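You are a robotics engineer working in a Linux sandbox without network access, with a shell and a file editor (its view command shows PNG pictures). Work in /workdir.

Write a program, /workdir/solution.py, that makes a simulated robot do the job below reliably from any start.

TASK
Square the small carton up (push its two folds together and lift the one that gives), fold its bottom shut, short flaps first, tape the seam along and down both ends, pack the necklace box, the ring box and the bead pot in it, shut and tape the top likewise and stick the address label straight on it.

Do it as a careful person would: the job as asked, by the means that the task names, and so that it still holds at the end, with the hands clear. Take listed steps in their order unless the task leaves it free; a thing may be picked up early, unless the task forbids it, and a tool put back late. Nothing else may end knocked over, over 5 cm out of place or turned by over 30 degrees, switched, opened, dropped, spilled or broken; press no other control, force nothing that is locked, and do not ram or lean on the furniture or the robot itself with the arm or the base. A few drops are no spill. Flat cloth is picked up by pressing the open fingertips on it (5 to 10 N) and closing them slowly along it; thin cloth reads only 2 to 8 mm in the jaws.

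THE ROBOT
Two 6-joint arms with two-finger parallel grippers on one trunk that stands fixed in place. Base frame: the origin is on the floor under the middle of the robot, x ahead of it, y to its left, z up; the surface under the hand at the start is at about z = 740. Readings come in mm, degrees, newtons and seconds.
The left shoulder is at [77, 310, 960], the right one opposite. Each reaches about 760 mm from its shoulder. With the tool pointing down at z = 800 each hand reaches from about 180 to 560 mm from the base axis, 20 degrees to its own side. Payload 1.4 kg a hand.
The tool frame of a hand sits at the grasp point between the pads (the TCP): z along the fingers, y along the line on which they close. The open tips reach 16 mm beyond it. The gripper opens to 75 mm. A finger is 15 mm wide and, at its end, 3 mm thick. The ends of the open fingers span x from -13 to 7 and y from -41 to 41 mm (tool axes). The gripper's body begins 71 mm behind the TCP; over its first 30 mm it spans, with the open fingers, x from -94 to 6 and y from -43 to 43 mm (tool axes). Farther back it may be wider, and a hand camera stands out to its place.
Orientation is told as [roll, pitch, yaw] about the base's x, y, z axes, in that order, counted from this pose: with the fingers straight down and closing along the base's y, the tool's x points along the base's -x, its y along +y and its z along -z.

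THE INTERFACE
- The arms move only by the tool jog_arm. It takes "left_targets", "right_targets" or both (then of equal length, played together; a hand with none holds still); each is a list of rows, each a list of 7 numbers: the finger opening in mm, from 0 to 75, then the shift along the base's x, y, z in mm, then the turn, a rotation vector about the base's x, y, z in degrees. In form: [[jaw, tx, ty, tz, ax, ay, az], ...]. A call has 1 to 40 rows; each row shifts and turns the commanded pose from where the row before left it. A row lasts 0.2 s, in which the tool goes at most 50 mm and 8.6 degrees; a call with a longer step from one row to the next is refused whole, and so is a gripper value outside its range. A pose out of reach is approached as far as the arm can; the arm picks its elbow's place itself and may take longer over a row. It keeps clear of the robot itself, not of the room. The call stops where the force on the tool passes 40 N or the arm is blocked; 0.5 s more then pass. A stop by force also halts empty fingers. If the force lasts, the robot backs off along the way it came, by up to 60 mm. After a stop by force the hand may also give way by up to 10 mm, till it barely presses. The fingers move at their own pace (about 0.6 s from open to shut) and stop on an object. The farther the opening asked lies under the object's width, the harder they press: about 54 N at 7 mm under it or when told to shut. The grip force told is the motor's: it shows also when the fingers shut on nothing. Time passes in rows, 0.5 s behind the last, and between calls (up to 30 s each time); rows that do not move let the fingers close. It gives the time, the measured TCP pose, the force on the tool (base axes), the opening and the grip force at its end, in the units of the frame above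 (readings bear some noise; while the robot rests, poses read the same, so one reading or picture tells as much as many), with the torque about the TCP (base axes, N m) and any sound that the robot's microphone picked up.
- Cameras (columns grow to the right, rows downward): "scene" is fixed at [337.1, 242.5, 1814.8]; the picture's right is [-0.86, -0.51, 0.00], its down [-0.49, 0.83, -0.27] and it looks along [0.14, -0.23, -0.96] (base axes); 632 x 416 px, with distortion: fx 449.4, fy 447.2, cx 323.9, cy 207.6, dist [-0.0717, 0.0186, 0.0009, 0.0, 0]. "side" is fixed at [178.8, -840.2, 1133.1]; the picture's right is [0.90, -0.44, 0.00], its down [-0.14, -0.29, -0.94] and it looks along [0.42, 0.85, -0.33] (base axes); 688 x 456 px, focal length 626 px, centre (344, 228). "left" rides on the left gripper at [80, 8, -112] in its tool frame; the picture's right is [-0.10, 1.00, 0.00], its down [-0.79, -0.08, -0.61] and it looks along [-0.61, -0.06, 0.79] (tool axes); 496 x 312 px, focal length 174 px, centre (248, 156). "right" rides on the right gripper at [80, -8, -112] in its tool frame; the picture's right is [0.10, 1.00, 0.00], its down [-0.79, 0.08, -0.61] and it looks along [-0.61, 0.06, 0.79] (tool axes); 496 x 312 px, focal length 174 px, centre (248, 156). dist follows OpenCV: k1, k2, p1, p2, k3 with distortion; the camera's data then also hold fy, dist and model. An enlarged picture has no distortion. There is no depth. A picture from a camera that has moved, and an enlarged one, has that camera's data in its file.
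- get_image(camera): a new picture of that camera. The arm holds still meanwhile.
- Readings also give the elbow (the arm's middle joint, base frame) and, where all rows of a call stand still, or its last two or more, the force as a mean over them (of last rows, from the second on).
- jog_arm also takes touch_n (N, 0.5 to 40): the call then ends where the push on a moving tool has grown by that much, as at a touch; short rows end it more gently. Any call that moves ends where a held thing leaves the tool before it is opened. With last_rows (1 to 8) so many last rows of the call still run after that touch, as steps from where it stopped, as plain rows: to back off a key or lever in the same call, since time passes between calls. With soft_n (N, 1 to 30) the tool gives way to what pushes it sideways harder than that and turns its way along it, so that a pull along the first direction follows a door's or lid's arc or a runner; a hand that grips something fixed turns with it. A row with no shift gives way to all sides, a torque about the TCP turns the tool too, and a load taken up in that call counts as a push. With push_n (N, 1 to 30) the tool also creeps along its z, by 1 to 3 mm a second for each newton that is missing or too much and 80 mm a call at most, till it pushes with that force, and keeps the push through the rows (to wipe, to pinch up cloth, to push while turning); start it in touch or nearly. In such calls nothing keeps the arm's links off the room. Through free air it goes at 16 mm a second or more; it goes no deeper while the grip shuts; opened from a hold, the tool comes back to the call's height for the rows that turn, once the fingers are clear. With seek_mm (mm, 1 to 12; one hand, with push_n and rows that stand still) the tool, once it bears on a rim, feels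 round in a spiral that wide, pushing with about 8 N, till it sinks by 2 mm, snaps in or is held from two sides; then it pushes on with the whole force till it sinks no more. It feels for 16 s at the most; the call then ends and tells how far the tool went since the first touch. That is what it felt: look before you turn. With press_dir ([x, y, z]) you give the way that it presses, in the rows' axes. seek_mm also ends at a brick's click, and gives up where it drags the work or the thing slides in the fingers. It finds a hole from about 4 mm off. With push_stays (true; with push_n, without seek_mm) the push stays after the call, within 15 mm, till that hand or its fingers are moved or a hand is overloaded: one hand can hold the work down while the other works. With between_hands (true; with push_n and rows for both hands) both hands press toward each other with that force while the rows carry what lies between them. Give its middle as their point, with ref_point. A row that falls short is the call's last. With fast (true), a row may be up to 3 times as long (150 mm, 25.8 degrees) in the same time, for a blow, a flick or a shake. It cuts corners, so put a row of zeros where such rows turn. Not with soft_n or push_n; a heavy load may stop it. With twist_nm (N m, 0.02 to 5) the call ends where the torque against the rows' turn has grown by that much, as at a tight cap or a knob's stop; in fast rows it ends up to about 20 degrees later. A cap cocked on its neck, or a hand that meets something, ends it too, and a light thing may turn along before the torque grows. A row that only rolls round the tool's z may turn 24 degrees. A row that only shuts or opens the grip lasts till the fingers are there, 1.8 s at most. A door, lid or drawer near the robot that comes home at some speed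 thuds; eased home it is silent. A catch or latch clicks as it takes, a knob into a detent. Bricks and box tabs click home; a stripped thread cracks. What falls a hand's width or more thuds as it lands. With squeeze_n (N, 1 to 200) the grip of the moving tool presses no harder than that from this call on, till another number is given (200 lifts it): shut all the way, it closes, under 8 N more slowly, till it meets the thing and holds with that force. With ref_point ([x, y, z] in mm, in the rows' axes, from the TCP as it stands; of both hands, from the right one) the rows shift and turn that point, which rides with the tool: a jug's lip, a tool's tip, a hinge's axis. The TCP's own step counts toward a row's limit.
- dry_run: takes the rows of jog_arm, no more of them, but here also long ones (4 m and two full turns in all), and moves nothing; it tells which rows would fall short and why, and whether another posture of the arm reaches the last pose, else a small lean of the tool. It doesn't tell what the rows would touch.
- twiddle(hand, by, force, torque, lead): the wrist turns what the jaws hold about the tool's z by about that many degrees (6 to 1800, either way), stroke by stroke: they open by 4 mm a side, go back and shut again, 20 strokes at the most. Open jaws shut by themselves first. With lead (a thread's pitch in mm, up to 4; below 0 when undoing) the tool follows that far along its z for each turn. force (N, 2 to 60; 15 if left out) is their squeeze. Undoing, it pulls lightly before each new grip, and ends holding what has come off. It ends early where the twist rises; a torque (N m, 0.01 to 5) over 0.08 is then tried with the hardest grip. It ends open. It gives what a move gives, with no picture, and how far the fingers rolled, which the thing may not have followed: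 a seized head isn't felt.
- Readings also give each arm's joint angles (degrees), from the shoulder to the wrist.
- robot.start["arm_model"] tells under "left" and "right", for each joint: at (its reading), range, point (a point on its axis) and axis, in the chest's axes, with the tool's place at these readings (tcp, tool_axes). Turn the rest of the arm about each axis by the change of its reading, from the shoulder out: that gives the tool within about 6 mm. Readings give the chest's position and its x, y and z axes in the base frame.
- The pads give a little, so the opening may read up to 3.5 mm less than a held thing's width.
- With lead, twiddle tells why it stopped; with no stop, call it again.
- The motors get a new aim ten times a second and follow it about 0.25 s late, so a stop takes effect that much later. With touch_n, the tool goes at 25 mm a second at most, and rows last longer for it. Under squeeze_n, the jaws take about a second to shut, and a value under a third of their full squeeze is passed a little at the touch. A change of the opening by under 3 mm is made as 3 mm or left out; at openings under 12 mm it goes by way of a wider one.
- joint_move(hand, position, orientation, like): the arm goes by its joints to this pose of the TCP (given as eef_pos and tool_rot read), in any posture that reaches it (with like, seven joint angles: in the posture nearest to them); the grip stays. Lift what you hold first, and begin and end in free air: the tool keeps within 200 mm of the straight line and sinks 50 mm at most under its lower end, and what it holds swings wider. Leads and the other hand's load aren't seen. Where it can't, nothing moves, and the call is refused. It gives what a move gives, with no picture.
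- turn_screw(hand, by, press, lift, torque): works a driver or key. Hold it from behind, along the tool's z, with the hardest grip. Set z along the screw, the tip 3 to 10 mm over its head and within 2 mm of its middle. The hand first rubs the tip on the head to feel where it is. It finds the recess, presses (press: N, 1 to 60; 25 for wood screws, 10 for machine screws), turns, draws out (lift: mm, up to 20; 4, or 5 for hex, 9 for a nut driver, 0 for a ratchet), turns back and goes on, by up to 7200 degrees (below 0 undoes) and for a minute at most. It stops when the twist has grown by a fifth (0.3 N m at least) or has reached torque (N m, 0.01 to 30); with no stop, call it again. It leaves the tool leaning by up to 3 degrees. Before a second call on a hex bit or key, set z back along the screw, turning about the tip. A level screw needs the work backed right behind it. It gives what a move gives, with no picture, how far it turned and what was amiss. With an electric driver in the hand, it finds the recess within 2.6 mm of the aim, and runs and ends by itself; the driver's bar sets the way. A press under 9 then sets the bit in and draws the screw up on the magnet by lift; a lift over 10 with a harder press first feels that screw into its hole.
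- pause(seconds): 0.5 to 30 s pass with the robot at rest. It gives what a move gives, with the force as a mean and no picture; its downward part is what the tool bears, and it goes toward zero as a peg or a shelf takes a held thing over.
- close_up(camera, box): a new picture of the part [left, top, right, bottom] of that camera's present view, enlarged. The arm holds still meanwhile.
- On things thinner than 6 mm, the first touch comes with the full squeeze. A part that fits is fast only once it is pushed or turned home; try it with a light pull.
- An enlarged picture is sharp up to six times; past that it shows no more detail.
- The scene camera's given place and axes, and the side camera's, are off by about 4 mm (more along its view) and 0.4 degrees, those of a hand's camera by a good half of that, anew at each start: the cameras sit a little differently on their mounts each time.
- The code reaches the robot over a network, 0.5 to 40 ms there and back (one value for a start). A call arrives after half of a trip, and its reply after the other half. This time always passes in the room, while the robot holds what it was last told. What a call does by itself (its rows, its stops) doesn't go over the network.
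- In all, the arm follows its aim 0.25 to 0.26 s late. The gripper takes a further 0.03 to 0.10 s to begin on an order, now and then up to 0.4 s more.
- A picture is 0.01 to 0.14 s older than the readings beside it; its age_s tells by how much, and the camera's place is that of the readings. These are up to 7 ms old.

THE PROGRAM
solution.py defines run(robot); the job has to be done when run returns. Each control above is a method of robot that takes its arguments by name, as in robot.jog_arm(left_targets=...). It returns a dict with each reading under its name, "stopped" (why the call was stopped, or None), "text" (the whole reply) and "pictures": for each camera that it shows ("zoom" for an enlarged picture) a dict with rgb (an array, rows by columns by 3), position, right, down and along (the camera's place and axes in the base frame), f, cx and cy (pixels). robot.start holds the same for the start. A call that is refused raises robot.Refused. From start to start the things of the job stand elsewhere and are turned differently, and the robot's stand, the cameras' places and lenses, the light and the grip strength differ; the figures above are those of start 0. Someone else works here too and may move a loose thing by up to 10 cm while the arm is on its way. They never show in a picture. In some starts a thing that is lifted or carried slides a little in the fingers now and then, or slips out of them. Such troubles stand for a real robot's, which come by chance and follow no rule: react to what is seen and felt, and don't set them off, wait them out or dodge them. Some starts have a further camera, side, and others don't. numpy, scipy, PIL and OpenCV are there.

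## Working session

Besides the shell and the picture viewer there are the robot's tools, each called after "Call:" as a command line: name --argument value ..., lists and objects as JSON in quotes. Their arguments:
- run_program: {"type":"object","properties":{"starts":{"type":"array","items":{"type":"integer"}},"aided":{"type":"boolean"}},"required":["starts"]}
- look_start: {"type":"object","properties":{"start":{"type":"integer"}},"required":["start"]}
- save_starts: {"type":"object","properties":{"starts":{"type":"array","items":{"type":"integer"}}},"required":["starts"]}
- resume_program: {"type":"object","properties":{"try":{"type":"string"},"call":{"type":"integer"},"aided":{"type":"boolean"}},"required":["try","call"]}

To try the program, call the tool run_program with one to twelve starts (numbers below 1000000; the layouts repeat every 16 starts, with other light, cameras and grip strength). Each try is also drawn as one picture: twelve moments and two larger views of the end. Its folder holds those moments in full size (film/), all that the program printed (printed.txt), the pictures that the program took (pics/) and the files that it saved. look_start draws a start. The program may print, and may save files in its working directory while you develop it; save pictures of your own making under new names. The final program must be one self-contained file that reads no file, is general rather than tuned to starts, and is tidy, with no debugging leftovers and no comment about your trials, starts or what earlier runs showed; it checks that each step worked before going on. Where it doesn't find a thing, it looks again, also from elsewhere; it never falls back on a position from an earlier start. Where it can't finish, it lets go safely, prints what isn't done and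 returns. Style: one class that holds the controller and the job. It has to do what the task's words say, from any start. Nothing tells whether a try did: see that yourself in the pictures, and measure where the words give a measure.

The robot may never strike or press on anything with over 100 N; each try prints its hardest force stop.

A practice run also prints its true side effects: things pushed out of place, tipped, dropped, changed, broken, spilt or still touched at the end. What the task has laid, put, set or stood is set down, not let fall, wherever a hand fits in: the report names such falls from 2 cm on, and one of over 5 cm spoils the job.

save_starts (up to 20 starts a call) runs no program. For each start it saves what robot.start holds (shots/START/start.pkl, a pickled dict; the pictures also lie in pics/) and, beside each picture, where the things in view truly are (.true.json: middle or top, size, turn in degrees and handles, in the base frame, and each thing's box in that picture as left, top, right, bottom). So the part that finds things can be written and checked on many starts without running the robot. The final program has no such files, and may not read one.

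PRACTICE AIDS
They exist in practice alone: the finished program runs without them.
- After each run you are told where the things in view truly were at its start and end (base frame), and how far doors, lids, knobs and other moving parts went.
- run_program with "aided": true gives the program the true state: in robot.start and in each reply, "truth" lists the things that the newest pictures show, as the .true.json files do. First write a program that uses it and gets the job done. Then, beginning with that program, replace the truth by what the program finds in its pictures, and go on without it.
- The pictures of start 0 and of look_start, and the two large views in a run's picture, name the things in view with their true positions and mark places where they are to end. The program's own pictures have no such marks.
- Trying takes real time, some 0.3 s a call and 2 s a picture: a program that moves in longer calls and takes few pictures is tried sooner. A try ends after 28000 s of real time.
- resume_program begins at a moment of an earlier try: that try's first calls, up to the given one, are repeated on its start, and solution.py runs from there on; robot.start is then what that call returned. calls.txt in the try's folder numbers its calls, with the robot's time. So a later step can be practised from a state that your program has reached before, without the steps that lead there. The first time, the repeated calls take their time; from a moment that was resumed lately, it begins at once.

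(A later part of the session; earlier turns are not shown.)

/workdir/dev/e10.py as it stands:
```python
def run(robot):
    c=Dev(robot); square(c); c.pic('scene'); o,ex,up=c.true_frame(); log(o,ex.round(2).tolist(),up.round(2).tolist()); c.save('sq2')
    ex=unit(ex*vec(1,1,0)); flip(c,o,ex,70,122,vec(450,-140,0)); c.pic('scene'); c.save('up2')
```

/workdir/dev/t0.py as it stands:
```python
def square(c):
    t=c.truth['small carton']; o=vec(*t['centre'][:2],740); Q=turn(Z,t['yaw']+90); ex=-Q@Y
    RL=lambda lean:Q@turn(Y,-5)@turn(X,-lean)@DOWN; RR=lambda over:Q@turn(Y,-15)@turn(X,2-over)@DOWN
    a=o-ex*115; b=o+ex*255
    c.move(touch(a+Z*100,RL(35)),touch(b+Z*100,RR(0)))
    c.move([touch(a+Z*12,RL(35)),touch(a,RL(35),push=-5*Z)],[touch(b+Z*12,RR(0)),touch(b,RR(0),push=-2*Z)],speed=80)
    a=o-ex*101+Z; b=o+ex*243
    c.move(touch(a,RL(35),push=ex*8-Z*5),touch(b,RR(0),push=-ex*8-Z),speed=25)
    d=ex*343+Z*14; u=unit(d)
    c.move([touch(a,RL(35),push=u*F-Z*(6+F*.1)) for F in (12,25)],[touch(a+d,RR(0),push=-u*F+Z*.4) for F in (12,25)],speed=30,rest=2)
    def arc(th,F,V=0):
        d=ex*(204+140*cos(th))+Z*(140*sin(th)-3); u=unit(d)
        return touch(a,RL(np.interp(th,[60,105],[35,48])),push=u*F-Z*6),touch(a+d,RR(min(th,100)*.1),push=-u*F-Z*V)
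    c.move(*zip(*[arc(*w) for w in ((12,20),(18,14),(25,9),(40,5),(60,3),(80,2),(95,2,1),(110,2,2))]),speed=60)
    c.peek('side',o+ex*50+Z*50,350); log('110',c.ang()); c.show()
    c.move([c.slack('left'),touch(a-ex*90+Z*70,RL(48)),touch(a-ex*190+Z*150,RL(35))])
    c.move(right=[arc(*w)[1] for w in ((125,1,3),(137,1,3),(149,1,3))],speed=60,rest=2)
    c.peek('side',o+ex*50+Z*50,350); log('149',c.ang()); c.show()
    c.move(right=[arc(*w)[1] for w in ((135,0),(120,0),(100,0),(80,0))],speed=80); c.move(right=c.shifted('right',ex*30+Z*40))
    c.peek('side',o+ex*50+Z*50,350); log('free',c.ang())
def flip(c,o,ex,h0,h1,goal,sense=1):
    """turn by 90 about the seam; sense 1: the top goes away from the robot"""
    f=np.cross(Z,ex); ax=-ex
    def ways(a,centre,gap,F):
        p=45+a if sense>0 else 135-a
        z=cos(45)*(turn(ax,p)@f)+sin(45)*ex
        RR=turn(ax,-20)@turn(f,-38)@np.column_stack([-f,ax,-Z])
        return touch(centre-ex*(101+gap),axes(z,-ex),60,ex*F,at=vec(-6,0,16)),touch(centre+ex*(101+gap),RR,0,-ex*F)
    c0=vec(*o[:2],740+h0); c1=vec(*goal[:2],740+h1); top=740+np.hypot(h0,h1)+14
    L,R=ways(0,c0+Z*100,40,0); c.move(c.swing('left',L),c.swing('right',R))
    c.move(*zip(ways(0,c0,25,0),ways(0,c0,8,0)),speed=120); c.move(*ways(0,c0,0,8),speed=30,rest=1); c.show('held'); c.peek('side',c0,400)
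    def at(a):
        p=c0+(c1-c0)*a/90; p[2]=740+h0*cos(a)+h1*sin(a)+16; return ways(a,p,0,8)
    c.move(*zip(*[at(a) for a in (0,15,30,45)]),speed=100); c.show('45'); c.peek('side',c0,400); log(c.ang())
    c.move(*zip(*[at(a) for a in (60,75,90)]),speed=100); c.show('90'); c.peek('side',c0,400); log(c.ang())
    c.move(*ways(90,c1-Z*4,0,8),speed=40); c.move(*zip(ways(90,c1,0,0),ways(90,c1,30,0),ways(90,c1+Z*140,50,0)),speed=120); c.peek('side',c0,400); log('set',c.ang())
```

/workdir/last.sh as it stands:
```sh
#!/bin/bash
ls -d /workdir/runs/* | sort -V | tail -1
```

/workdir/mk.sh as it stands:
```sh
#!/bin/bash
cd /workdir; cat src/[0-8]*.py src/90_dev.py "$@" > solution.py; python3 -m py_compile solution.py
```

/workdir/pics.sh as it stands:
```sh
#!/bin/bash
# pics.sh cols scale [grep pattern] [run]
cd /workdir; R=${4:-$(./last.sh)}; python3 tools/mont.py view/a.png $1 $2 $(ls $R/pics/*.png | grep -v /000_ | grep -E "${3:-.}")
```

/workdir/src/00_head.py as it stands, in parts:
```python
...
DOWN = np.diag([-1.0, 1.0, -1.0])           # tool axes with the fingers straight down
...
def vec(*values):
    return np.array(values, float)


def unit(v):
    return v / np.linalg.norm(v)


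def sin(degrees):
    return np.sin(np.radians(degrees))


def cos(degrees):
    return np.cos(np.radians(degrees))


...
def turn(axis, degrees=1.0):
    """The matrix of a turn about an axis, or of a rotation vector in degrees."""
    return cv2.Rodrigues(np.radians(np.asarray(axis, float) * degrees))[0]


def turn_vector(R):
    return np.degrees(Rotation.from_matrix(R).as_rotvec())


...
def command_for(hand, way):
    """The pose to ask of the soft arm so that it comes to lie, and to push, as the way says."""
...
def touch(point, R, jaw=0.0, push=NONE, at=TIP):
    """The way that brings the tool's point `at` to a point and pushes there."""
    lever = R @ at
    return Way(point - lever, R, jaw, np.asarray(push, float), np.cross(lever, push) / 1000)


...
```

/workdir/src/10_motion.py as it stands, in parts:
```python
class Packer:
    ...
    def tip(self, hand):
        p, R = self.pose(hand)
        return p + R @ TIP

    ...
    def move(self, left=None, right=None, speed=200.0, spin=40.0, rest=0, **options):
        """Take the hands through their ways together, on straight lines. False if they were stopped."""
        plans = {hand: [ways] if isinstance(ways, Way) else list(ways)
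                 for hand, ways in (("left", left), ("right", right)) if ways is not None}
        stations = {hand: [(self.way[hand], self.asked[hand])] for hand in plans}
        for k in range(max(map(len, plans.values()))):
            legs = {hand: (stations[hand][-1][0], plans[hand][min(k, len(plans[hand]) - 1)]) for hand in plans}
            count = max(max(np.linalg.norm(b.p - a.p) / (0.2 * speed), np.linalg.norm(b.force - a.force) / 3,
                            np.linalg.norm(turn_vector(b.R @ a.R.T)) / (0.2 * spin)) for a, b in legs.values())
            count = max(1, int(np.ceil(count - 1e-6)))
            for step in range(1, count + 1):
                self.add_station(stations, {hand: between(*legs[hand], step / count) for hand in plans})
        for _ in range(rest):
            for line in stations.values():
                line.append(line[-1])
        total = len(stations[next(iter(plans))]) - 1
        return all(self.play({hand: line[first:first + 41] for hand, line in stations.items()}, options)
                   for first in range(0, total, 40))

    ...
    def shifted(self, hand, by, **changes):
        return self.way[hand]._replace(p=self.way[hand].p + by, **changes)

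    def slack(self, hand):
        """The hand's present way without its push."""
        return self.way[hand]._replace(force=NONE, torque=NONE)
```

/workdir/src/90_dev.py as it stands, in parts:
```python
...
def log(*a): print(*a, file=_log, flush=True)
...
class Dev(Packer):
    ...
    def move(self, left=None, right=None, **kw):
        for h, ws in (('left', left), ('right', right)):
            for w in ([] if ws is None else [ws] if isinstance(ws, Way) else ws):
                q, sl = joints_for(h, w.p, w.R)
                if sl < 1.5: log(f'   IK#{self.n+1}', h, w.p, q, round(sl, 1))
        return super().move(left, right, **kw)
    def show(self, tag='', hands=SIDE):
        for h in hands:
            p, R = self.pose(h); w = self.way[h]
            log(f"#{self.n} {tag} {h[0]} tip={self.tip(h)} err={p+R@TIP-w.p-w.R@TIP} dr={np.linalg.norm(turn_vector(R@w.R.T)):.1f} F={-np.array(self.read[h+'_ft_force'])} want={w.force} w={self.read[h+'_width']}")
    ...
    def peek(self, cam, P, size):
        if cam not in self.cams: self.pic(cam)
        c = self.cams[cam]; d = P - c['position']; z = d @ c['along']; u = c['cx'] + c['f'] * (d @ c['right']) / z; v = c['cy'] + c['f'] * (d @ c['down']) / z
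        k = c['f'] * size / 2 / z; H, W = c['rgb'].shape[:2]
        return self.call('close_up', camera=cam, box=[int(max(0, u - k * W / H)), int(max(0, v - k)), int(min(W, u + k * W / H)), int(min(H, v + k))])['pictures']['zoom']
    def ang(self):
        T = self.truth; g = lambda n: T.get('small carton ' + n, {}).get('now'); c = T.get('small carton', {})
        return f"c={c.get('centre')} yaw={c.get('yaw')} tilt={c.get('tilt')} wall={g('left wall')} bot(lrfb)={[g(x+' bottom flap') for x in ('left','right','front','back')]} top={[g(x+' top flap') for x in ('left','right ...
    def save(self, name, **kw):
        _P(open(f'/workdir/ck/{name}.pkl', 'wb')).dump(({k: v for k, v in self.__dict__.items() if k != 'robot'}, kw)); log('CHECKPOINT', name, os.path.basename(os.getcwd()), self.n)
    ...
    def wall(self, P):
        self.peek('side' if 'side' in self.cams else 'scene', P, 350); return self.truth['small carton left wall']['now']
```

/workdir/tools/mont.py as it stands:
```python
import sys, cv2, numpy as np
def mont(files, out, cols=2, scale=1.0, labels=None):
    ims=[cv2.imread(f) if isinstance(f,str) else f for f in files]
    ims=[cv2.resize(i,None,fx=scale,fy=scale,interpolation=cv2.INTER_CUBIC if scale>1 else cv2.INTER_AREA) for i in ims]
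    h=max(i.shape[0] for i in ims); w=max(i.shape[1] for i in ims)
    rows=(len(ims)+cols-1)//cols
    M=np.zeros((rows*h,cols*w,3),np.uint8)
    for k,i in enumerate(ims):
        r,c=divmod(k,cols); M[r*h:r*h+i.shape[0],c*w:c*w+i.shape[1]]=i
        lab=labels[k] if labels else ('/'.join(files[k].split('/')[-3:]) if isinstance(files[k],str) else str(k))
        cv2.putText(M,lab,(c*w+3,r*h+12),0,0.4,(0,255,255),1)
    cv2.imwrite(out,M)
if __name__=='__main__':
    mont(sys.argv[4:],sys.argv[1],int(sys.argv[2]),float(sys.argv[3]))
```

```bash
cd /workdir && cat $(./last.sh)/log.txt | cut -c1-220
```

```text
TRIAL 35 2 6 [(9, 2.0, 9, 8, 19), (13, 2.0, 13, 12, 21), (17, 2.0, 15, 17, 21), (21, 10.4, 19, 19, 22)]
  rest 2.0
   !#16 stopped in row 13 (right hand): the force on the tool passed its limit at 40 N (the readings are from after the stop); the commanded pose is now the measured one
  flat 2.0
TRIAL 35 25 6 [(9, 2.0, 14, 7, 20), (13, 2.0, 18, 12, 22), (17, 2.0, 21, 14, 23), (21, 2.0, 25, 20, 23), (25, 2.0, 27, 23, 23), (29, 2.0, 31, 27, 24)]
  flat 2.0
TRIAL 35 -12 6 [(9, 2.0, 10, 8, 17), (13, 2.0, 12, 13, 17), (17, 2.0, 17, 18, 19), (21, 9.0, 20, 22, 19)]
  rest 2.0
  flat 2.0
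TRIAL 15 2 6 [(9, 2.0, 9, 8, 17), (13, 2.0, 13, 12, 18), (17, 2.0, 17, 17, 18), (21, 2.0, 21, 20, 18), (25, 2.0, 26, 25, 17), (29, 9.2, 29, 28, 19)]
  rest 2.0
   !#70 stopped in row 12 (right hand): the force on the tool passed its limit at 40 N (the readings are from after the stop); the commanded pose is now the measured one
  flat 2.0
   !#81 stopped in row 4 (left hand): the arm was blocked (hand on something outside); the commanded pose is now the measured one
TRIAL -12 2 6 [(9, 2.0, 9, 8, 17), (13, 2.0, 14, 11, 18), (17, 2.0, 18, 16, 19), (21, 2.0, 0, -1, 20)]
  flat 2.0
   IK#86 left [456.1 -11.4 795.4] [ 40.3  81.5  13.8  84.  105.6  37.3] -2.3
   IK#87 left [456.1 -11.4 767.4] [ 40.3  84.5  13.8  80.9 105.6  37.3] -0.6
   IK#87 left [456.1 -11.4 755.4] [ 40.3  85.9  13.8  79.6 105.6  37.3] -0.1
   IK#88 left [455.1 -25.4 756.4] [ 41.5  85.8  13.8  79.9 105.6  38.5] -4.5
   IK#89 left [455.1 -25.4 756.4] [ 41.5  85.8  13.8  79.9 105.6  38.5] -4.5
   IK#91 left [455.1 -25.4 756.4] [ 41.5  85.8  13.8  79.9 105.6  38.5] -4.5
   IK#93 left [455.1 -25.4 756.4] [ 41.5  85.8  13.8  79.9 105.6  38.5] -4.5
   IK#95 left [455.1 -25.4 756.4] [ 41.5  85.8  13.8  79.9 105.6  38.5] -4.5
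   IK#97 left [455.1 -25.4 756.4] [ 41.5  85.8  13.8  79.9 105.6  38.5] -4.5
   IK#99 left [455.1 -25.4 756.4] [ 41.5  85.8  13.8  79.9 105.6  38.5] -4.5
TRIAL -12 -12 6 [(9, 2.0, 8, -1, 15), (13, 2.0, 13, 0, 16), (17, 2.0, 12, 1, 18), (21, 2.0, 15, 0, 20), (25, 2.0, 14, 0, 24), (29, 2.0, 5, 1, 25)]
   IK#101 left [455.1 -25.4 756.4] [ 41.5  85.8  13.8  79.9 105.6  38.5] -4.5
   IK#102 left [455.1 -25.4 756.4] [ 41.5  85.8  13.8  79.9 105.6  38.5] -4.5
   IK#102 left [456.1 -10.4 761.4] [ 40.2  85.2  13.8  80.2 105.6  37.2] -0.0
   IK#102 left [456.1 -10.4 796.4] [ 40.2  81.4  13.8  84.  105.6  37.2] -2.1
  flat 2.0
   IK#104 left [ 388.5 -308.6  795.4] [60.4 84.  13.8 94.3 99.9 91.5] -104.7
   IK#104 right [ 568.6 -635.8  794. ] [-35.9  84.8  13.8  99.4  67.  -72. ] -81.7
   !#104 right hand out of reach, approached as far as the arm can: row 6 (row 6: joint 4 at its end (1 is at the shoulder); short by 3.0 mm and 1.0 degrees)
   IK#105 left [ 388.5 -308.6  767.4] [60.4 86.2 13.8 92.1 99.9 91.5] -103.5
   IK#105 left [ 388.5 -308.6  755.4] [60.4 87.2 13.8 91.1 99.9 91.5] -103.2
   IK#105 right [ 568.6 -635.8  766. ] [-35.9  87.2  13.8  97.   67.  -72. ] -80.7
   IK#105 right [ 568.6 -635.8  754. ] [-35.9  88.2  13.8  96.   67.  -72. ] -80.5
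   IK#106 left [ 395.3 -320.9  756.4] [60.4 87.2 13.8 91.2 99.9 91.5] -110.2
   IK#106 right [ 562.8 -625.3  754. ] [-35.5  88.2  13.8  95.8  66.8 -71.5] -74.9
   IK#107 left [ 395.3 -320.9  756.4] [60.4 87.2 13.8 91.2 99.9 91.5] -110.2
   IK#107 right [ 562.3 -624.4  777. ] [-35.5  86.2  13.8  97.8  66.8 -71.5] -75.0
   IK#109 left [ 395.3 -320.9  756.4] [60.4 87.2 13.8 91.2 99.9 91.5] -110.2
   IK#109 right [ 562.3 -624.4  777. ] [-35.5  86.2  13.8  97.8  66.8 -71.5] -75.0
   IK#111 left [ 395.3 -320.9  756.4] [60.4 87.2 13.8 91.2 99.9 91.5] -110.2
   IK#111 right [ 562.3 -624.4  777. ] [-35.5  86.2  13.8  97.8  66.8 -71.5] -75.0
   IK#113 left [ 395.3 -320.9  756.4] [60.4 87.2 13.8 91.2 99.9 91.5] -110.2
   IK#113 right [ 562.3 -624.4  777. ] [-35.5  86.2  13.8  97.8  66.8 -71.5] -75.0
   IK#115 left [ 395.3 -320.9  756.4] [60.4 87.2 13.8 91.2 99.9 91.5] -110.2
   IK#115 right [ 562.3 -624.4  777. ] [-35.5  86.2  13.8  97.8  66.8 -71.5] -75.0
   !#115 stopped in row 1 (left hand): the arm was blocked (hand on something outside); the commanded pose is now the measured one
TRIAL -12 25 6 [(9, 2.0, 6, -3, 14), (13, 2.0, 11, -4, 13), (17, 2.0, 12, 3, 14), (21, 2.0, 14, 5, 14), (25, 2.0, 6, 3, 19)]
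   IK#117 left [ 395.3 -320.9  756.4] [60.4 87.2 13.8 91.2 99.9 91.5] -110.2
   IK#117 right [ 562.8 -625.3  757. ] [-35.5  87.9  13.8  96.1  66.8 -71.5] -75.0
   IK#118 left [ 395.3 -320.9  756.4] [60.4 87.2 13.8 91.2 99.9 91.5] -110.2
   IK#118 left [ 388.  -307.8  761.4] [60.4 86.7 13.8 91.6 99.9 91.5] -102.8
   IK#118 left [ 388.  -307.8  796.4] [60.4 83.9 13.8 94.4 99.9 91.5] -104.3
   IK#118 right [ 562.8 -625.3  757. ] [-35.5  87.9  13.8  96.1  66.8 -71.5] -75.0
   IK#118 right [ 570.1 -638.4  759. ] [-36.   87.8  13.8  96.4  67.  -72.1] -81.9
   IK#118 right [ 570.1 -638.4  814. ] [-36.   83.2  13.8 101.1  67.  -72.1] -84.1
  flat 2.0
   IK#120 left [ 383.1 -341.5  794.3] [ 61.6  85.9  13.8 106.   97.9  96.7] -142.6
   IK#120 right [ 569.1 -654.2  795.4] [-35.1  82.3  13.8  79.6  75.5 -65.8] -44.5
   IK#121 left [ 383.1 -341.5  766.3] [ 61.6  87.9  13.8 104.   97.9  96.7] -141.9
   IK#121 left [ 383.1 -341.5  754.3] [ 61.6  88.8  13.8 103.2  97.9  96.7] -141.7
   IK#121 right [ 569.1 -654.2  767.4] [-35.1  84.9  13.8  77.   75.5 -65.8] -42.9
   IK#121 right [ 569.1 -654.2  755.4] [-35.1  86.1  13.8  75.8  75.5 -65.8] -42.4
   IK#122 left [ 390.3 -353.5  755.3] [ 61.6  88.7  13.8 103.2  97.9  96.6] -148.7
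   IK#122 right [ 562.9 -643.9  755.4] [-34.6  86.   13.8  75.8  75.5 -65.3] -36.9
   IK#123 left [ 390.3 -353.5  755.3] [ 61.6  88.7  13.8 103.2  97.9  96.6] -148.7
   IK#123 right [ 562.4 -643.   778.4] [-34.6  83.8  13.8  78.   75.5 -65.3] -37.5
   IK#125 left [ 390.3 -353.5  755.3] [ 61.6  88.7  13.8 103.2  97.9  96.6] -148.7
   IK#125 right [ 562.4 -643.   778.4] [-34.6  83.8  13.8  78.   75.5 -65.3] -37.5
   IK#127 left [ 390.3 -353.5  755.3] [ 61.6  88.7  13.8 103.2  97.9  96.6] -148.7
   IK#127 right [ 562.4 -643.   778.4] [-34.6  83.8  13.8  78.   75.5 -65.3] -37.5
   IK#129 left [ 390.3 -353.5  755.3] [ 61.6  88.7  13.8 103.2  97.9  96.6] -148.7
   IK#129 right [ 562.4 -643.   778.4] [-34.6  83.8  13.8  78.   75.5 -65.3] -37.5
   IK#131 left [ 390.3 -353.5  755.3] [ 61.6  88.7  13.8 103.2  97.9  96.6] -148.7
   IK#131 right [ 562.4 -643.   778.4] [-34.6  83.8  13.8  78.   75.5 -65.3] -37.5
   IK#133 left [ 390.3 -353.5  755.3] [ 61.6  88.7  13.8 103.2  97.9  96.6] -148.7
   IK#133 right [ 562.4 -643.   778.4] [-34.6  83.8  13.8  78.   75.5 -65.3] -37.5
TRIAL -25 2 10 [(9, 2.0, 0, 2, 13), (13, 2.0, 3, 4, 13), (17, 2.0, 5, 5, 13), (21, 2.0, 6, -2, 12), (25, 2.0, 6, 4, 13), (29, 2.0, 7, -5, 12)]
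   IK#135 left [ 390.3 -353.5  755.3] [ 61.6  88.7  13.8 103.2  97.9  96.6] -148.7
   IK#135 right [ 562.9 -643.9  758.4] [-34.6  85.7  13.8  76.1  75.5 -65.3] -37.0
   IK#136 left [ 390.3 -353.5  755.3] [ 61.6  88.7  13.8 103.2  97.9  96.6] -148.7
   IK#136 left [ 382.6 -340.7  760.3] [ 61.6  88.3  13.8 103.6  97.9  96.7] -141.3
   IK#136 left [ 382.6 -340.7  795.3] [ 61.6  85.8  13.8 106.1  97.9  96.7] -142.2
   IK#136 right [ 562.9 -643.9  758.4] [-34.6  85.7  13.8  76.1  75.5 -65.3] -37.0
   IK#136 right [ 570.6 -656.8  760.4] [-35.2  85.6  13.8  76.3  75.5 -65.9] -44.0
   IK#136 right [ 570.6 -656.8  815.4] [-35.2  80.5  13.8  81.5  75.5 -65.9] -47.3
  flat 2.0
```

```bash
cd /workdir && cat > dev/e11.py <<'E'
def trial(c,ll,rl,jaw,down,lift=24):
    t=c.truth['small carton']; o=vec(*t['centre'][:2],740); Q=turn(Z,t['yaw']+90); ex=-Q@Y
    RL=Q@turn(Y,-10)@turn(X,-ll)@DOWN; RR=Q@turn(Y,-15)@turn(X,rl)@DOWN
    a=o-ex*115; b=o+ex*(255+jaw)
    at=vec(0,-jaw/2,16)
    c.move(touch(a+Z*40,RL),touch(b+Z*40,RR,jaw,at=at))
    c.move(touch(a+Z*8,RL),touch(b+Z*8,RR,jaw,at=at),speed=80)
    c.move(touch(a,RL,push=-5*Z),touch(b,RR,jaw,push=-(5 if jaw else 2)*Z,at=at),speed=10)
    a=o-ex*101+Z; b=o+ex*(243+jaw)
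    c.move(touch(a,RL,push=ex*8-Z*5),touch(b,RR,jaw,push=-ex*8-Z*(4 if jaw else 1),at=at),speed=15)
    d=b-a+Z*lift; u=unit(d); out=[]
    for F in (9,12,15,18,21,24,27):
        ok=c.move(touch(a,RL,push=u*F-Z*(down+F*.1)),touch(a+d,RR,jaw,push=-u*F+Z*.4,at=at),speed=30,rest=2)
        w=c.wall(o+ex*70); out.append((F,w,round(np.array(c.read["right_ft_force"])@ex),round(c.tip('right')[2]-740)))
        if w>5 or not ok: break
    log('TRIAL',ll,rl,jaw,down,out[-2:])
    c.move(touch(a,RL,push=ex*5-Z*5),touch(b+Z*3,RR,jaw,push=-ex*5,at=at),speed=30)
    c.move([c.slack('left'),touch(a-ex*15+Z*5,RL),touch(a-ex*15+Z*40,RL)],[c.slack('right'),touch(b+ex*15+Z*5,RR,jaw,at=at),touch(b+ex*15+Z*40,RR,jaw,at=at)],speed=80)
    c.wall(o)
def run(robot):
    c=Dev(robot)
    t=c.truth['small carton']; o=vec(*t['centre'][:2],740); Q=turn(Z,t['yaw']+90); ex=-Q@Y
    c.move(touch(o-ex*115+Z*120,Q@turn(Y,-10)@turn(X,-20)@DOWN),touch(o+ex*255+Z*120,Q@turn(Y,-15)@DOWN))
    for v in ((35,-5,0,6),(45,-5,0,6),(55,-5,0,6),(40,-15,0,6),(40,35,8,6),(40,35,12,6),(40,35,16,6),(40,-5,0,12)):
        trial(c,*v)
E
./mk.sh dev/e11.py
```

```text
(no output)
```

Call:
run_program --starts '[2,15,5]' --aided true

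```text
start 2: the program ran to its end; ended at 134 s after 145 calls; force stops 0; side effects: none; picture: runs/023_start2/film.png
truly, at the start (base frame, mm): small carton middle [438.0, -122.0, 742.0], turned -90.0 degrees; necklace box middle [497.0, 101.0, 753.0], turned 110.0 degrees; small carton inside top [394.0, -122.0, 813.0], turned -90.0 degrees; ring box middle [560.0, 265.0, 758.0], turned 19.0 degrees; bead pot middle [370.0, 194.0, 767.0], turned -110.0 degrees; address label middle [660.0, 131.0, 815.0], turned -120.0 degrees; small carton left bottom flap middle [356.0, -91.0, 748.0], turned to 0.0 degrees (shut 90.0, open 0.0); small carton front bottom flap middle [352.0, -122.0, 742.0], turned to 0.0 degrees (shut 90.0, open 0.0); small carton left wall middle [439.0, -92.0, 748.0], turned to 2.0 degrees (shut 90.0, open 0.0); small carton back bottom flap middle [351.0, -261.0, 751.0], turned to 0.0 degrees (shut 90.0, open 0.0); small carton right bottom flap middle [355.0, -292.0, 744.0], turned to -0.0 degrees (shut 90.0, open 0.0); small carton back wall middle [437.0, -262.0, 751.0], turned to 178.0 degrees (shut 90.0, open 0.0); small carton left top flap middle [521.0, -93.0, 748.0], turned to 0.0 degrees (shut 90.0, open 0.0); small carton right wall middle [437.0, -293.0, 744.0], turned to 2.0 degrees (shut 90.0, open 0.0); small carton front top flap middle [525.0, -123.0, 742.0], turned to 0.0 degrees (shut 90.0, open 0.0); small carton back top flap middle [524.0, -263.0, 751.0], turned to 0.0 degrees (shut 90.0, open 0.0)
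truly, at the end (base frame, mm): small carton middle [436.0, -254.0, 742.0], turned -71.0 degrees; necklace box middle [497.0, 101.0, 753.0], turned 110.0 degrees; small carton inside top [394.0, -268.0, 814.0], turned -71.0 degrees; ring box middle [560.0, 265.0, 758.0], turned 19.0 degrees; bead pot middle [370.0, 194.0, 767.0], turned -110.0 degrees; address label middle [660.0, 131.0, 815.0], turned -120.0 degrees; small carton right wall middle [491.0, -415.0, 744.0], turned to 2.0 degrees (shut 90.0, open 0.0); small carton back wall middle [481.0, -386.0, 751.0], turned to 178.0 degrees (shut 90.0, open 0.0); small carton right bottom flap middle [413.0, -441.0, 744.0], turned to 0.2 degrees (shut 90.0, open 0.0); small carton right top flap middle [569.0, -388.0, 744.0], turned to 0.3 degrees (shut 90.0, open 0.0); small carton left wall middle [426.0, -225.0, 748.0], turned to 2.0 degrees (shut 90.0, open 0.0); small carton back bottom flap middle [400.0, -414.0, 750.0], turned to 0.2 degrees (shut 90.0, open 0.0); small carton back top flap middle [563.0, -358.0, 750.0], turned to 0.1 degrees (shut 90.0, open 0.0); red tape gun middle [598.0, -520.0, 769.0], turned 9.0 degrees; small carton left bottom flap middle [348.0, -252.0, 748.0], turned to 0.1 degrees (shut 90.0, open 0.0); small carton left top flap middle [504.0, -198.0, 748.0], turned to 0.0 degrees (shut 90.0, open 0.0)
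truly, parts that move: small carton left bottom flap turns from 90 (shut) to 0 (open) degrees: 0 at the start, 0 to 0.1 on the way, 0.1 at the end; small carton front bottom flap turns from 90 (shut) to 0 (open) degrees: 0 at the start, 0 to 0.1 on the way, -0 at the end; small carton left wall turns from 90 (shut) to 0 (open) degrees: 2 at the start, 2 to 10.2 on the way, 2 at the end; small carton back bottom flap turns from 90 (shut) to 0 (open) degrees: 0 at the start, 0 to 0.2 on the way, 0.2 at the end; small carton right bottom flap turns from 90 (shut) to 0 (open) degrees: -0 at the start, -0 to 0.2 on the way, 0.2 at the end; small carton back wall turns from 90 (shut) to 0 (open) degrees: 178 at the start, 169.8 to 178 on the way, 178 at the end; small carton left top flap turns from 90 (shut) to 0 (open) degrees: 0 at the start, 0 to 0 on the way, 0 at the end; small carton right wall turns from 90 (shut) to 0 (open) degrees: 2 at the start, 2 to 10.2 on the way, 2 at the end

start 15: the program ran to its end; ended at 135 s after 147 calls; force stops 1, the hardest at 40 N; side effects: none; picture: runs/023_start15/film.png
truly, at the start (base frame, mm): small carton middle [413.0, -93.0, 742.0], turned -92.0 degrees; necklace box middle [471.0, 102.0, 753.0], turned -90.0 degrees; small carton inside top [369.0, -91.0, 813.0], turned -92.0 degrees; ring box middle [585.0, 39.0, 758.0], turned 108.0 degrees; bead pot middle [316.0, 65.0, 767.0], turned 53.0 degrees; address label middle [586.0, 186.0, 815.0], turned -79.0 degrees; small carton left bottom flap middle [332.0, -60.0, 748.0], turned to 0.0 degrees (shut 90.0, open 0.0); small carton front bottom flap middle [327.0, -90.0, 742.0], turned to 0.0 degrees (shut 90.0, open 0.0); small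 carton back bottom flap middle [322.0, -229.0, 751.0], turned to 0.0 degrees (shut 90.0, open 0.0); small carton left wall middle [414.0, -62.0, 748.0], turned to 2.0 degrees (shut 90.0, open 0.0); small carton back wall middle [409.0, -232.0, 751.0], turned to 178.0 degrees (shut 90.0, open 0.0); small carton left top flap middle [497.0, -65.0, 748.0], turned to 0.0 degrees (shut 90.0, open 0.0); small carton front top flap middle [500.0, -96.0, 742.0], turned to 0.0 degrees (shut 90.0, open 0.0); small carton back top flap middle [495.0, -235.0, 751.0], turned to 0.0 degrees (shut 90.0, open 0.0); red tape gun middle [499.0, -463.0, 769.0], turned 5.0 degrees
truly, at the end (base frame, mm): small carton middle [417.0, -72.0, 742.0], turned -87.0 degrees; necklace box middle [488.0, 179.0, 753.0], turned -96.0 degrees; small carton inside top [373.0, -74.0, 813.0], turned -87.0 degrees; ring box middle [585.0, 39.0, 758.0], turned 108.0 degrees; bead pot middle [299.0, 137.0, 767.0], turned 45.0 degrees; address label middle [586.0, 186.0, 815.0], turned -79.0 degrees; small carton left wall middle [416.0, -42.0, 748.0], turned to 2.0 degrees (shut 90.0, open 0.0); small carton back wall middle [424.0, -212.0, 751.0], turned to 178.0 degrees (shut 90.0, open 0.0); small carton right bottom flap middle [343.0, -246.0, 744.0], turned to 0.1 degrees (shut 90.0, open 0.0); small carton left bottom flap middle [334.0, -46.0, 748.0], turned to -0.4 degrees (shut 90.0, open 0.0); small carton left top flap middle [498.0, -38.0, 748.0], turned to 0.0 degrees (shut 90.0, open 0.0); small carton back bottom flap middle [337.0, -216.0, 750.0], turned to 0.2 degrees (shut 90.0, open 0.0); small carton front bottom flap middle [331.0, -76.0, 742.0], turned to 0.8 degrees (shut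 90.0, open 0.0); small carton back top flap middle [510.0, -208.0, 750.0], turned to 0.2 degrees (shut 90.0, open 0.0); small carton front top flap middle [504.0, -68.0, 742.0], turned to 0.1 degrees (shut 90.0, open 0.0); red tape gun middle [499.0, -463.0, 769.0], turned 5.0 degrees
truly, parts that move: small carton left bottom flap turns from 90 (shut) to 0 (open) degrees: 0 at the start, -0.5 to 0.3 on the way, -0.4 at the end; small carton front bottom flap turns from 90 (shut) to 0 (open) degrees: 0 at the start, 0 to 1 on the way, 0.8 at the end; small carton back bottom flap turns from 90 (shut) to 0 (open) degrees: 0 at the start, 0 to 0.2 on the way, 0.2 at the end; small carton left wall turns from 90 (shut) to 0 (open) degrees: 2 at the start, 2 to 11.8 on the way, 2 at the end; small carton back wall turns from 90 (shut) to 0 (open) degrees: 178 at the start, 168.2 to 178 on the way, 178 at the end; small carton left top flap turns from 90 (shut) to 0 (open) degrees: 0 at the start, 0 to 0 on the way, 0 at the end; small carton front top flap turns from 90 (shut) to 0 (open) degrees: 0 at the start, 0 to 0.2 on the way, 0.1 at the end; small carton back top flap turns from 90 (shut) to 0 (open) degrees: 0 at the start, 0 to 0.2 on the way, 0.2 at the end

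start 5: the program ran to its end; ended at 145 s after 165 calls; force stops 2, the hardest at 40 N; side effects: order label feed is still touched; picture: runs/023_start5/film.png
truly, at the start (base frame, mm): small carton middle [419.0, -54.0, 742.0], turned -90.0 degrees; necklace box middle [346.0, 379.0, 753.0], turned -2.0 degrees; small carton inside top [374.0, -54.0, 813.0], turned -90.0 degrees; ring box middle [310.0, 113.0, 758.0], turned -62.0 degrees; bead pot middle [350.0, 215.0, 767.0], turned -30.0 degrees; address label middle [458.0, 208.0, 815.0], turned -103.0 degrees; label feeder middle [495.0, 199.0, 777.0], turned -103.0 degrees; small carton left bottom flap middle [336.0, -24.0, 748.0], turned to 0.0 degrees (shut 90.0, open 0.0); small carton front bottom flap middle [333.0, -54.0, 742.0], turned to 0.0 degrees (shut 90.0, open 0.0); small carton back bottom flap middle [333.0, -194.0, 751.0], turned to 0.0 degrees (shut 90.0, open 0.0); small carton left wall middle [419.0, -24.0, 748.0], turned to 2.0 degrees (shut 90.0, open 0.0); small carton right bottom flap middle [337.0, -224.0, 744.0], turned to -0.0 degrees (shut 90.0, open 0.0); small carton back wall middle [419.0, -194.0, 751.0], turned to 178.0 degrees (shut 90.0, open 0.0); small carton right wall middle [419.0, -224.0, 744.0], turned to 2.0 degrees (shut 90.0, open 0.0); small carton left top flap middle [501.0, -24.0, 748.0], turned to 0.0 degrees (shut 90.0, open 0.0); small carton front top flap middle [505.0, -54.0, 742.0], turned to 0.0 degrees (shut 90.0, open 0.0)
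truly, at the end (base frame, mm): small carton middle [452.0, 55.0, 742.0], turned -102.0 degrees; necklace box middle [346.0, 379.0, 753.0], turned -2.0 degrees; small carton inside top [408.0, 65.0, 813.0], turned -102.0 degrees; ring box middle [290.0, 177.0, 758.0], turned -43.0 degrees; bead pot middle [350.0, 219.0, 767.0], turned -29.0 degrees; address label middle [447.0, 242.0, 815.0], turned -99.0 degrees; small carton right wall middle [417.0, -111.0, 744.0], turned to 2.0 degrees (shut 90.0, open 0.0); small carton back wall middle [423.0, -82.0, 751.0], turned to 178.0 degrees (shut 90.0, open 0.0); label feeder middle [484.0, 236.0, 777.0], turned -99.0 degrees; small carton left wall middle [458.0, 85.0, 748.0], turned to 2.0 degrees (shut 90.0, open 0.0); small carton right top flap middle [497.0, -128.0, 744.0], turned to 0.1 degrees (shut 90.0, open 0.0); small carton right bottom flap middle [336.0, -94.0, 744.0], turned to 0.1 degrees (shut 90.0, open 0.0); small carton back top flap middle [507.0, -99.0, 750.0], turned to 0.1 degrees (shut 90.0, open 0.0); small carton left bottom flap middle [377.0, 102.0, 748.0], turned to 0.0 degrees (shut 90.0, open 0.0); small carton back bottom flap middle [338.0, -64.0, 750.0], turned to 0.1 degrees (shut 90.0, open 0.0); small carton left top flap middle [539.0, 68.0, 748.0], turned to 0.2 degrees (shut 90.0, open 0.0)
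truly, parts that move: small carton left bottom flap turns from 90 (shut) to 0 (open) degrees: 0 at the start, 0 to 0 on the way, 0 at the end; small carton front bottom flap turns from 90 (shut) to 0 (open) degrees: 0 at the start, 0 to 0 on the way, 0 at the end; small carton back bottom flap turns from 90 (shut) to 0 (open) degrees: 0 at the start, 0 to 0.1 on the way, 0.1 at the end; small carton left wall turns from 90 (shut) to 0 (open) degrees: 2 at the start, 2 to 12 on the way, 2 at the end; small carton right bottom flap turns from 90 (shut) to 0 (open) degrees: -0 at the start, -0 to 0.1 on the way, 0.1 at the end; small carton back wall turns from 90 (shut) to 0 (open) degrees: 178 at the start, 168 to 178 on the way, 178 at the end; small carton right wall turns from 90 (shut) to 0 (open) degrees: 2 at the start, 2 to 12 on the way, 2 at the end; small carton left top flap turns from 90 (shut) to 0 (open) degrees: 0 at the start, 0 to 0.3 on the way, 0.2 at the end
```

```bash
cd /workdir && for r in $(ls -d runs/* | sort -V | tail -3); do echo $r; grep -v "IK#" $r/log.txt | cut -c1-160;  grep -c "IK#" $r/log.txt; done
```

```text
runs/023_start2
TRIAL 35 -5 0 6 [(18, 2.0, 17, 21), (21, 10.1, 21, 21)]
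TRIAL 45 -5 0 6 [(18, 2.2, 17, 20), (21, 10.2, 19, 21)]
TRIAL 55 -5 0 6 [(18, 2.1, 17, 20), (21, 9.9, 19, 21)]
TRIAL 40 -15 0 6 [(18, 2.0, 17, 21), (21, 9.7, 21, 19)]
TRIAL 40 35 8 6 [(24, 2.0, 0, 70), (27, 2.0, 1, 77)]
TRIAL 40 35 12 6 [(24, 2.0, 13, 8), (27, 2.4, 12, 8)]
   !#126 stopped in row 3 (left hand): the arm was blocked; the commanded pose is now the measured one
TRIAL 40 35 16 6 [(21, 2.0, 11, 7), (24, 2.0, 0, 9)]
   !#141 stopped in row 3 (right hand): the arm was blocked; the commanded pose is now the measured one
TRIAL 40 -5 0 12 [(15, 2.0, 17, 21), (18, 2.0, 0, 26)]
29
runs/023_start5
TRIAL 35 -5 0 6 [(21, 2.0, 19, 21), (24, 12.0, 23, 22)]
   !#21 stopped in row 2 (left hand): the force on the tool passed its limit at 40 N (the readings are from after the stop); the commanded pose is now the measu
TRIAL 45 -5 0 6 [(24, 2.0, 0, 36), (27, 2.0, 0, 41)]
TRIAL 55 -5 0 6 [(24, 2.0, 1, 43), (27, 2.0, 0, 49)]
   !#66 stopped in row 5 (left hand): the force on the tool passed its limit at 40 N (the readings are from after the stop); the commanded pose is now the measu
TRIAL 40 -15 0 6 [(24, 2.0, 16, 11), (27, 2.0, 20, 10)]
TRIAL 40 35 8 6 [(24, 2.0, 0, 72), (27, 2.0, 1, 79)]
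TRIAL 40 35 12 6 [(24, 2.0, 1, 77), (27, 2.0, 1, 85)]
TRIAL 40 35 16 6 [(24, 2.0, 0, 83), (27, 2.0, 0, 90)]
   !#161 stopped in row 3 (right hand): the arm was blocked (hand on something outside); the commanded pose is now the measured one
TRIAL 40 -5 0 12 [(21, 2.0, 23, 18), (24, 2.0, 1, 19)]
0
runs/023_start15
TRIAL 35 -5 0 6 [(18, 2.0, 17, 20), (21, 9.3, 20, 21)]
TRIAL 45 -5 0 6 [(18, 2.0, 17, 21), (21, 9.1, 20, 20)]
TRIAL 55 -5 0 6 [(24, 2.0, 6, 25), (27, 2.0, 8, 25)]
TRIAL 40 -15 0 6 [(18, 2.0, 18, 21), (21, 8.9, 19, 21)]
TRIAL 40 35 8 6 [(12, 2.2, 10, 27), (15, 11.8, 12, 28)]
TRIAL 40 35 12 6 [(24, 2.0, -1, 71), (27, 2.0, 1, 78)]
TRIAL 40 35 16 6 [(24, 2.0, 19, 36), (27, 2.0, 23, 37)]
   !#132 stopped in row 5 (left hand): the force on the tool passed its limit at 40 N (the readings are from after the stop); the commanded pose is now the meas
TRIAL 40 -5 0 12 [(21, 2.0, 21, 20), (24, 9.1, 24, 20)]
0
```

```bash
cd /workdir && python3 - <<'E'
s=open('src/10_motion.py').read()
old=s[s.index("            count = max(max(np.linalg.norm(b.p - a.p)"):s.index("            for step in range(1, count + 1):")]
new='''            seconds = max(max(np.linalg.norm(b.p - a.p) / speed, np.linalg.norm(turn_vector(b.R @ a.R.T)) / spin,
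                              np.linalg.norm(command_for(hand, b)[0] - command_for(hand, a)[0]) / speed)
                          for hand, (a, b) in legs.items())
            count = max(1, int(np.ceil(seconds / 0.2 - 1e-6)))
'''
open('src/10_motion.py','w').write(s.replace(old,new))
s=open('dev/t0.py').read()
s='''def square(c):
    t=c.truth['small carton']; o=vec(*t['centre'][:2],740); Q=turn(Z,t['yaw']+90); ex=-Q@Y
    RL=lambda lean:Q@turn(Y,-10)@turn(X,-lean)@DOWN; RR=lambda over:Q@turn(Y,-15)@turn(X,-5-over)@DOWN
    a=o-ex*115; b=o+ex*255
    c.move(touch(a+Z*100,RL(38)),touch(b+Z*100,RR(0)))
    c.move(touch(a+Z*8,RL(38)),touch(b+Z*8,RR(0)),speed=100)
    c.move(touch(a,RL(38),push=-5*Z),touch(b,RR(0),push=-2*Z),speed=25)
    a=o-ex*101+Z; b=o+ex*243
    c.move(touch(a,RL(38),push=ex*8-Z*5),touch(b,RR(0),push=-ex*8-Z),speed=30)
    def arc(th,F,V=0):
        d=ex*(204+140*cos(th))+Z*(140*sin(th)-3); u=unit(d)
        return touch(a,RL(np.interp(th,[60,105],[38,48])),push=u*F-Z*(6+F*.1)),touch(a+d,RR(min(th,100)*.05),push=-u*F-Z*V)
    c.move(*arc(11,9),speed=40); d0=np.linalg.norm(c.tip('left')-c.tip('right'))
    c.move(*arc(11,26),speed=60,rest=2)
    c.move(*zip(*[arc(*w) for w in ((14,18),(22,11),(40,8))]),speed=60,rest=1); log('shortened',d0-np.linalg.norm(c.tip('left')-c.tip('right')))
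    c.move(*zip(*[arc(*w) for w in ((60,4),(80,2),(95,2,1),(110,2,2))]),speed=60)
    c.peek('side',o+ex*50+Z*50,350); log('110',c.ang()); c.show(); c.save('w110',o=o)
    c.move([c.slack('left'),touch(a-ex*90+Z*70,RL(48)),touch(a-ex*190+Z*150,RL(35))])
    for th in (125,137,149):
        c.move(right=arc(th,1,3)[1],speed=60,rest=1)
        c.peek('side',o+ex*50+Z*50,350); log(th,c.ang()); c.show(hands=['right'])
    c.move(right=[arc(*w)[1] for w in ((135,0),(120,0),(100,0),(80,0))],speed=80); c.move(right=c.shifted('right',ex*30+Z*40))
    c.peek('side',o+ex*50+Z*50,350); log('free',c.ang())
'''+s[s.index('def flip'):]
open('dev/t0.py','w').write(s)
E
./mk.sh dev/t0.py dev/e10.py
```

```text
(no output)
```

Call:
run_program --starts '[2]' --aided true

```text
start 2: the program ran to its end; ended at 47 s after 32 calls; force stops 0; side effects: none; picture: runs/024_start2/film.png
truly, at the start (base frame, mm): small carton middle [438.0, -122.0, 742.0], turned -90.0 degrees; necklace box middle [497.0, 101.0, 753.0], turned 110.0 degrees; small carton inside top [394.0, -122.0, 813.0], turned -90.0 degrees; ring box middle [560.0, 265.0, 758.0], turned 19.0 degrees; bead pot middle [370.0, 194.0, 767.0], turned -110.0 degrees; address label middle [660.0, 131.0, 815.0], turned -120.0 degrees; small carton left bottom flap middle [356.0, -91.0, 748.0], turned to 0.0 degrees (shut 90.0, open 0.0); small carton front bottom flap middle [352.0, -122.0, 742.0], turned to 0.0 degrees (shut 90.0, open 0.0); small carton left wall middle [439.0, -92.0, 748.0], turned to 2.0 degrees (shut 90.0, open 0.0); small carton back bottom flap middle [351.0, -261.0, 751.0], turned to 0.0 degrees (shut 90.0, open 0.0); small carton right bottom flap middle [355.0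, -292.0, 744.0], turned to -0.0 degrees (shut 90.0, open 0.0); small carton back wall middle [437.0, -262.0, 751.0], turned to 178.0 degrees (shut 90.0, open 0.0); small carton left top flap middle [521.0, -93.0, 748.0], turned to 0.0 degrees (shut 90.0, open 0.0); small carton right wall middle [437.0, -293.0, 744.0], turned to 2.0 degrees (shut 90.0, open 0.0); small carton front top flap middle [525.0, -123.0, 742.0], turned to 0.0 degrees (shut 90.0, open 0.0); small carton back top flap middle [524.0, -263.0, 751.0], turned to 0.0 degrees (shut 90.0, open 0.0)
truly, at the end (base frame, mm): small carton middle [469.0, 27.0, 742.0], turned -98.0 degrees; necklace box middle [517.0, 176.0, 753.0], turned 141.0 degrees; small carton inside top [425.0, 33.0, 813.0], turned -98.0 degrees; ring box middle [560.0, 265.0, 758.0], turned 19.0 degrees; bead pot middle [370.0, 194.0, 767.0], turned -110.0 degrees; address label middle [660.0, 131.0, 815.0], turned -120.0 degrees; small carton left wall middle [475.0, 67.0, 780.0], turned to 30.0 degrees (shut 90.0, open 0.0); small carton left top flap middle [556.0, 55.0, 780.0], turned to 0.8 degrees (shut 90.0, open 0.0); small carton back wall middle [452.0, -93.0, 816.0], turned to 150.0 degrees (shut 90.0, open 0.0); small carton left bottom flap middle [393.0, 78.0, 780.0], turned to 0.0 degrees (shut 90.0, open 0.0); small carton front top flap middle [554.0, 15.0, 742.0], turned to 0.0 degrees (shut 90.0, open 0.0); small carton back top flap middle [538.0, -105.0, 816.0], turned to -0.0 degrees (shut 90.0, open 0.0); small carton front bottom flap middle [383.0, 39.0, 742.0], turned to 0.0 degrees (shut 90.0, open 0.0); small carton back bottom flap middle [367.0, -81.0, 816.0], turned to 0.0 degrees (shut 90.0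, open 0.0); small carton right wall middle [447.0, -133.0, 777.0], turned to 30.0 degrees (shut 90.0, open 0.0); small carton right top flap middle [528.0, -145.0, 777.0], turned to -0.0 degrees (shut 90.0, open 0.0)
truly, parts that move: small carton left bottom flap turns from 90 (shut) to 0 (open) degrees: 0 at the start, 0 to 0 on the way, 0 at the end; small carton front bottom flap turns from 90 (shut) to 0 (open) degrees: 0 at the start, 0 to 0.1 on the way, 0 at the end; small carton left wall turns from 90 (shut) to 0 (open) degrees: 2 at the start, 2 to 120 on the way, 30 at the end; small carton back bottom flap turns from 90 (shut) to 0 (open) degrees: 0 at the start, 0 to 0 on the way, 0 at the end; small carton right bottom flap turns from 90 (shut) to 0 (open) degrees: -0 at the start, -0 to -0 on the way, -0 at the end; small carton back wall turns from 90 (shut) to 0 (open) degrees: 178 at the start, 60 to 178 on the way, 150 at the end; small carton left top flap turns from 90 (shut) to 0 (open) degrees: 0 at the start, 0 to 0.9 on the way, 0.8 at the end; small carton right wall turns from 90 (shut) to 0 (open) degrees: 2 at the start, 2 to 120 on the way, 30 at the end
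```

```bash
cd /workdir && cut -c1-200 $(./last.sh)/log.txt; ./pics.sh 4 0.5
```

```text
shortened 19.719308647363846
110 c=[438.0, -123.0, 744.0] yaw=-92.0 tilt=1 wall=111.0 bot(lrfb)=[0.0, -0.0, 0.1, 0.0] top=[0.9, -0.0, 0.0, -0.0]
#9  l tip=[431.4 -20.1 744.6] err=[-6.6  0.9  3.6] dr=2.1 F=[ 0.5 -2.5 -6. ] want=[ 0.  -1.5 -4.9] w=0.0
#9  r tip=[ 434.1 -179.9  865.7] err=[-3.9 -2.8 -3.8] dr=1.1 F=[ 3.1  2.5 -1.8] want=[ 0.   1.5 -3.3] w=0.0
CHECKPOINT w110 024_start2 9
125 c=[438.0, -90.0, 742.0] yaw=-92.0 tilt=0 wall=113.5 bot(lrfb)=[-0.0, -0.0, 0.0, 0.0] top=[0.9, -0.0, 0.0, -0.0]
#12  r tip=[ 432.4 -147.1  846. ] err=[-5.6 -2.4 -6.7] dr=1.4 F=[ 1.2  1.  -1.2] want=[ 0.   0.7 -3.7] w=0.0
137 c=[438.0, -71.0, 742.0] yaw=-94.0 tilt=0 wall=117.8 bot(lrfb)=[-0.0, -0.0, 0.0, 0.0] top=[0.9, -0.0, 0.0, -0.0]
#14  r tip=[ 430.7 -127.1  827.5] err=[-7.3 -4.5 -6. ] dr=2.0 F=[ 0.9  1.7 -2.1] want=[ 0.   0.7 -3.7] w=0.0
149 c=[441.0, -49.0, 742.0] yaw=-96.0 tilt=0 wall=120.0 bot(lrfb)=[-0.0, -0.0, 0.0, 0.0] top=[0.9, -0.0, 0.0, -0.0]
#16  r tip=[ 431.2 -112.5  805.8] err=[-6.8 -7.5 -4.3] dr=2.3 F=[ 1.3  1.9 -1.3] want=[ 0.   0.8 -3.6] w=0.0
free c=[446.0, -30.0, 742.0] yaw=-98.0 tilt=0 wall=67.8 bot(lrfb)=[-0.0, -0.0, 0.0, 0.0] top=[0.9, -0.0, 0.0, -0.0]
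[442.4 -57.8 808.3] [-0.15, -0.98, -0.11] [0.99, -0.15, -0.0]
CHECKPOINT sq2 024_start2 20
#23 held l tip=[443.7  10.8 823.5] err=[-17.8 -35.   16.5] dr=8.9 F=[-0.4  0.1  1.4] want=[-1.2 -7.9  0. ] w=59.6
#23 held r tip=[ 441.2 -119.4  805. ] err=[14.2 38.2 -5. ] dr=9.1 F=[ 1.4 -0.6 -0.2] want=[1.2 7.9 0. ] w=0.0
   !#25 left hand out of reach, approached as far as the arm can: row 5 (row 5: the arm would meet the other arm; short by 9.0 mm and 5.0 degrees)
#25 45 l tip=[445.9 -13.  884.4] err=[-16.2 -31.7  10.9] dr=12.2 F=[-0.2  0.3  0.6] want=[-1.2 -7.9  0. ] w=59.6
#25 45 r tip=[ 443.8 -141.4  862.7] err=[ 14.3  43.6 -14.9] dr=9.7 F=[-2.  -0.2  0.6] want=[1.2 7.9 0. ] w=0.0
c=[466.0, 22.0, 742.0] yaw=-97.0 tilt=0 wall=38.8 bot(lrfb)=[0.0, -0.0, 0.0, 0.0] top=[0.9, -0.0, 0.0, -0.0]
   IK#27 left [470.1 -11.6 898.1] [ 25.6  75.7  13.8 102.9  38.8 -66.5] -23.9
   IK#27 left [472.8 -25.6 883. ] [ 25.8  81.2  13.8 113.5  34.7 -68.7] -47.4
   !#27 left hand out of reach, approached as far as the arm can: row 1 (row 1: the arm would meet the other arm; short by 7.0 mm and 6.0 degrees)
#27 90 l tip=[446.3 -14.3 885.7] err=[-15.9 -26.2   7.7] dr=16.5 F=[ 1.7 -0.9  0.2] want=[-1.2 -7.9  0. ] w=59.6
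#27 90 r tip=[ 443.6 -147.8  868.1] err=[ 13.5  44.  -14.2] dr=9.5 F=[-1.8 -2.2  0.1] want=[1.2 7.9 0. ] w=0.0
c=[466.0, 22.0, 742.0] yaw=-97.0 tilt=0 wall=38.8 bot(lrfb)=[0.0, -0.0, 0.0, 0.0] top=[0.9, -0.0, 0.0, -0.0]
   IK#29 left [472.8 -25.6 863. ] [ 25.8  83.1  13.8 111.6  34.7 -68.7] -46.0
   !#29 left hand out of reach, approached as far as the arm can: row 2 (row 2: the arm would meet the other arm; short by 5.0 mm and 4.0 degrees)
   IK#30 left [472.8 -25.6 867. ] [ 25.8  82.7  13.8 112.   34.7 -68.7] -46.3
   IK#30 left [477.4   4.1 867. ] [ 23.   82.9  13.8 115.3  36.1 -72.9] -44.1
   IK#30 left [ 480.4   23.8 1007. ] [ 21.   70.3  13.8 130.   37.2 -75.6] -59.1
   IK#30 right [ 424.1 -278.8 1013.8] [ 18.1  29.5  66.   87.4 132.1  35. ] 0.6
set c=[469.0, 27.0, 742.0] yaw=-98.0 tilt=0 wall=30.0 bot(lrfb)=[0.0, -0.0, 0.0, 0.0] top=[0.8, -0.0, 0.0, -0.0]
CHECKPOINT up2 024_start2 32
```

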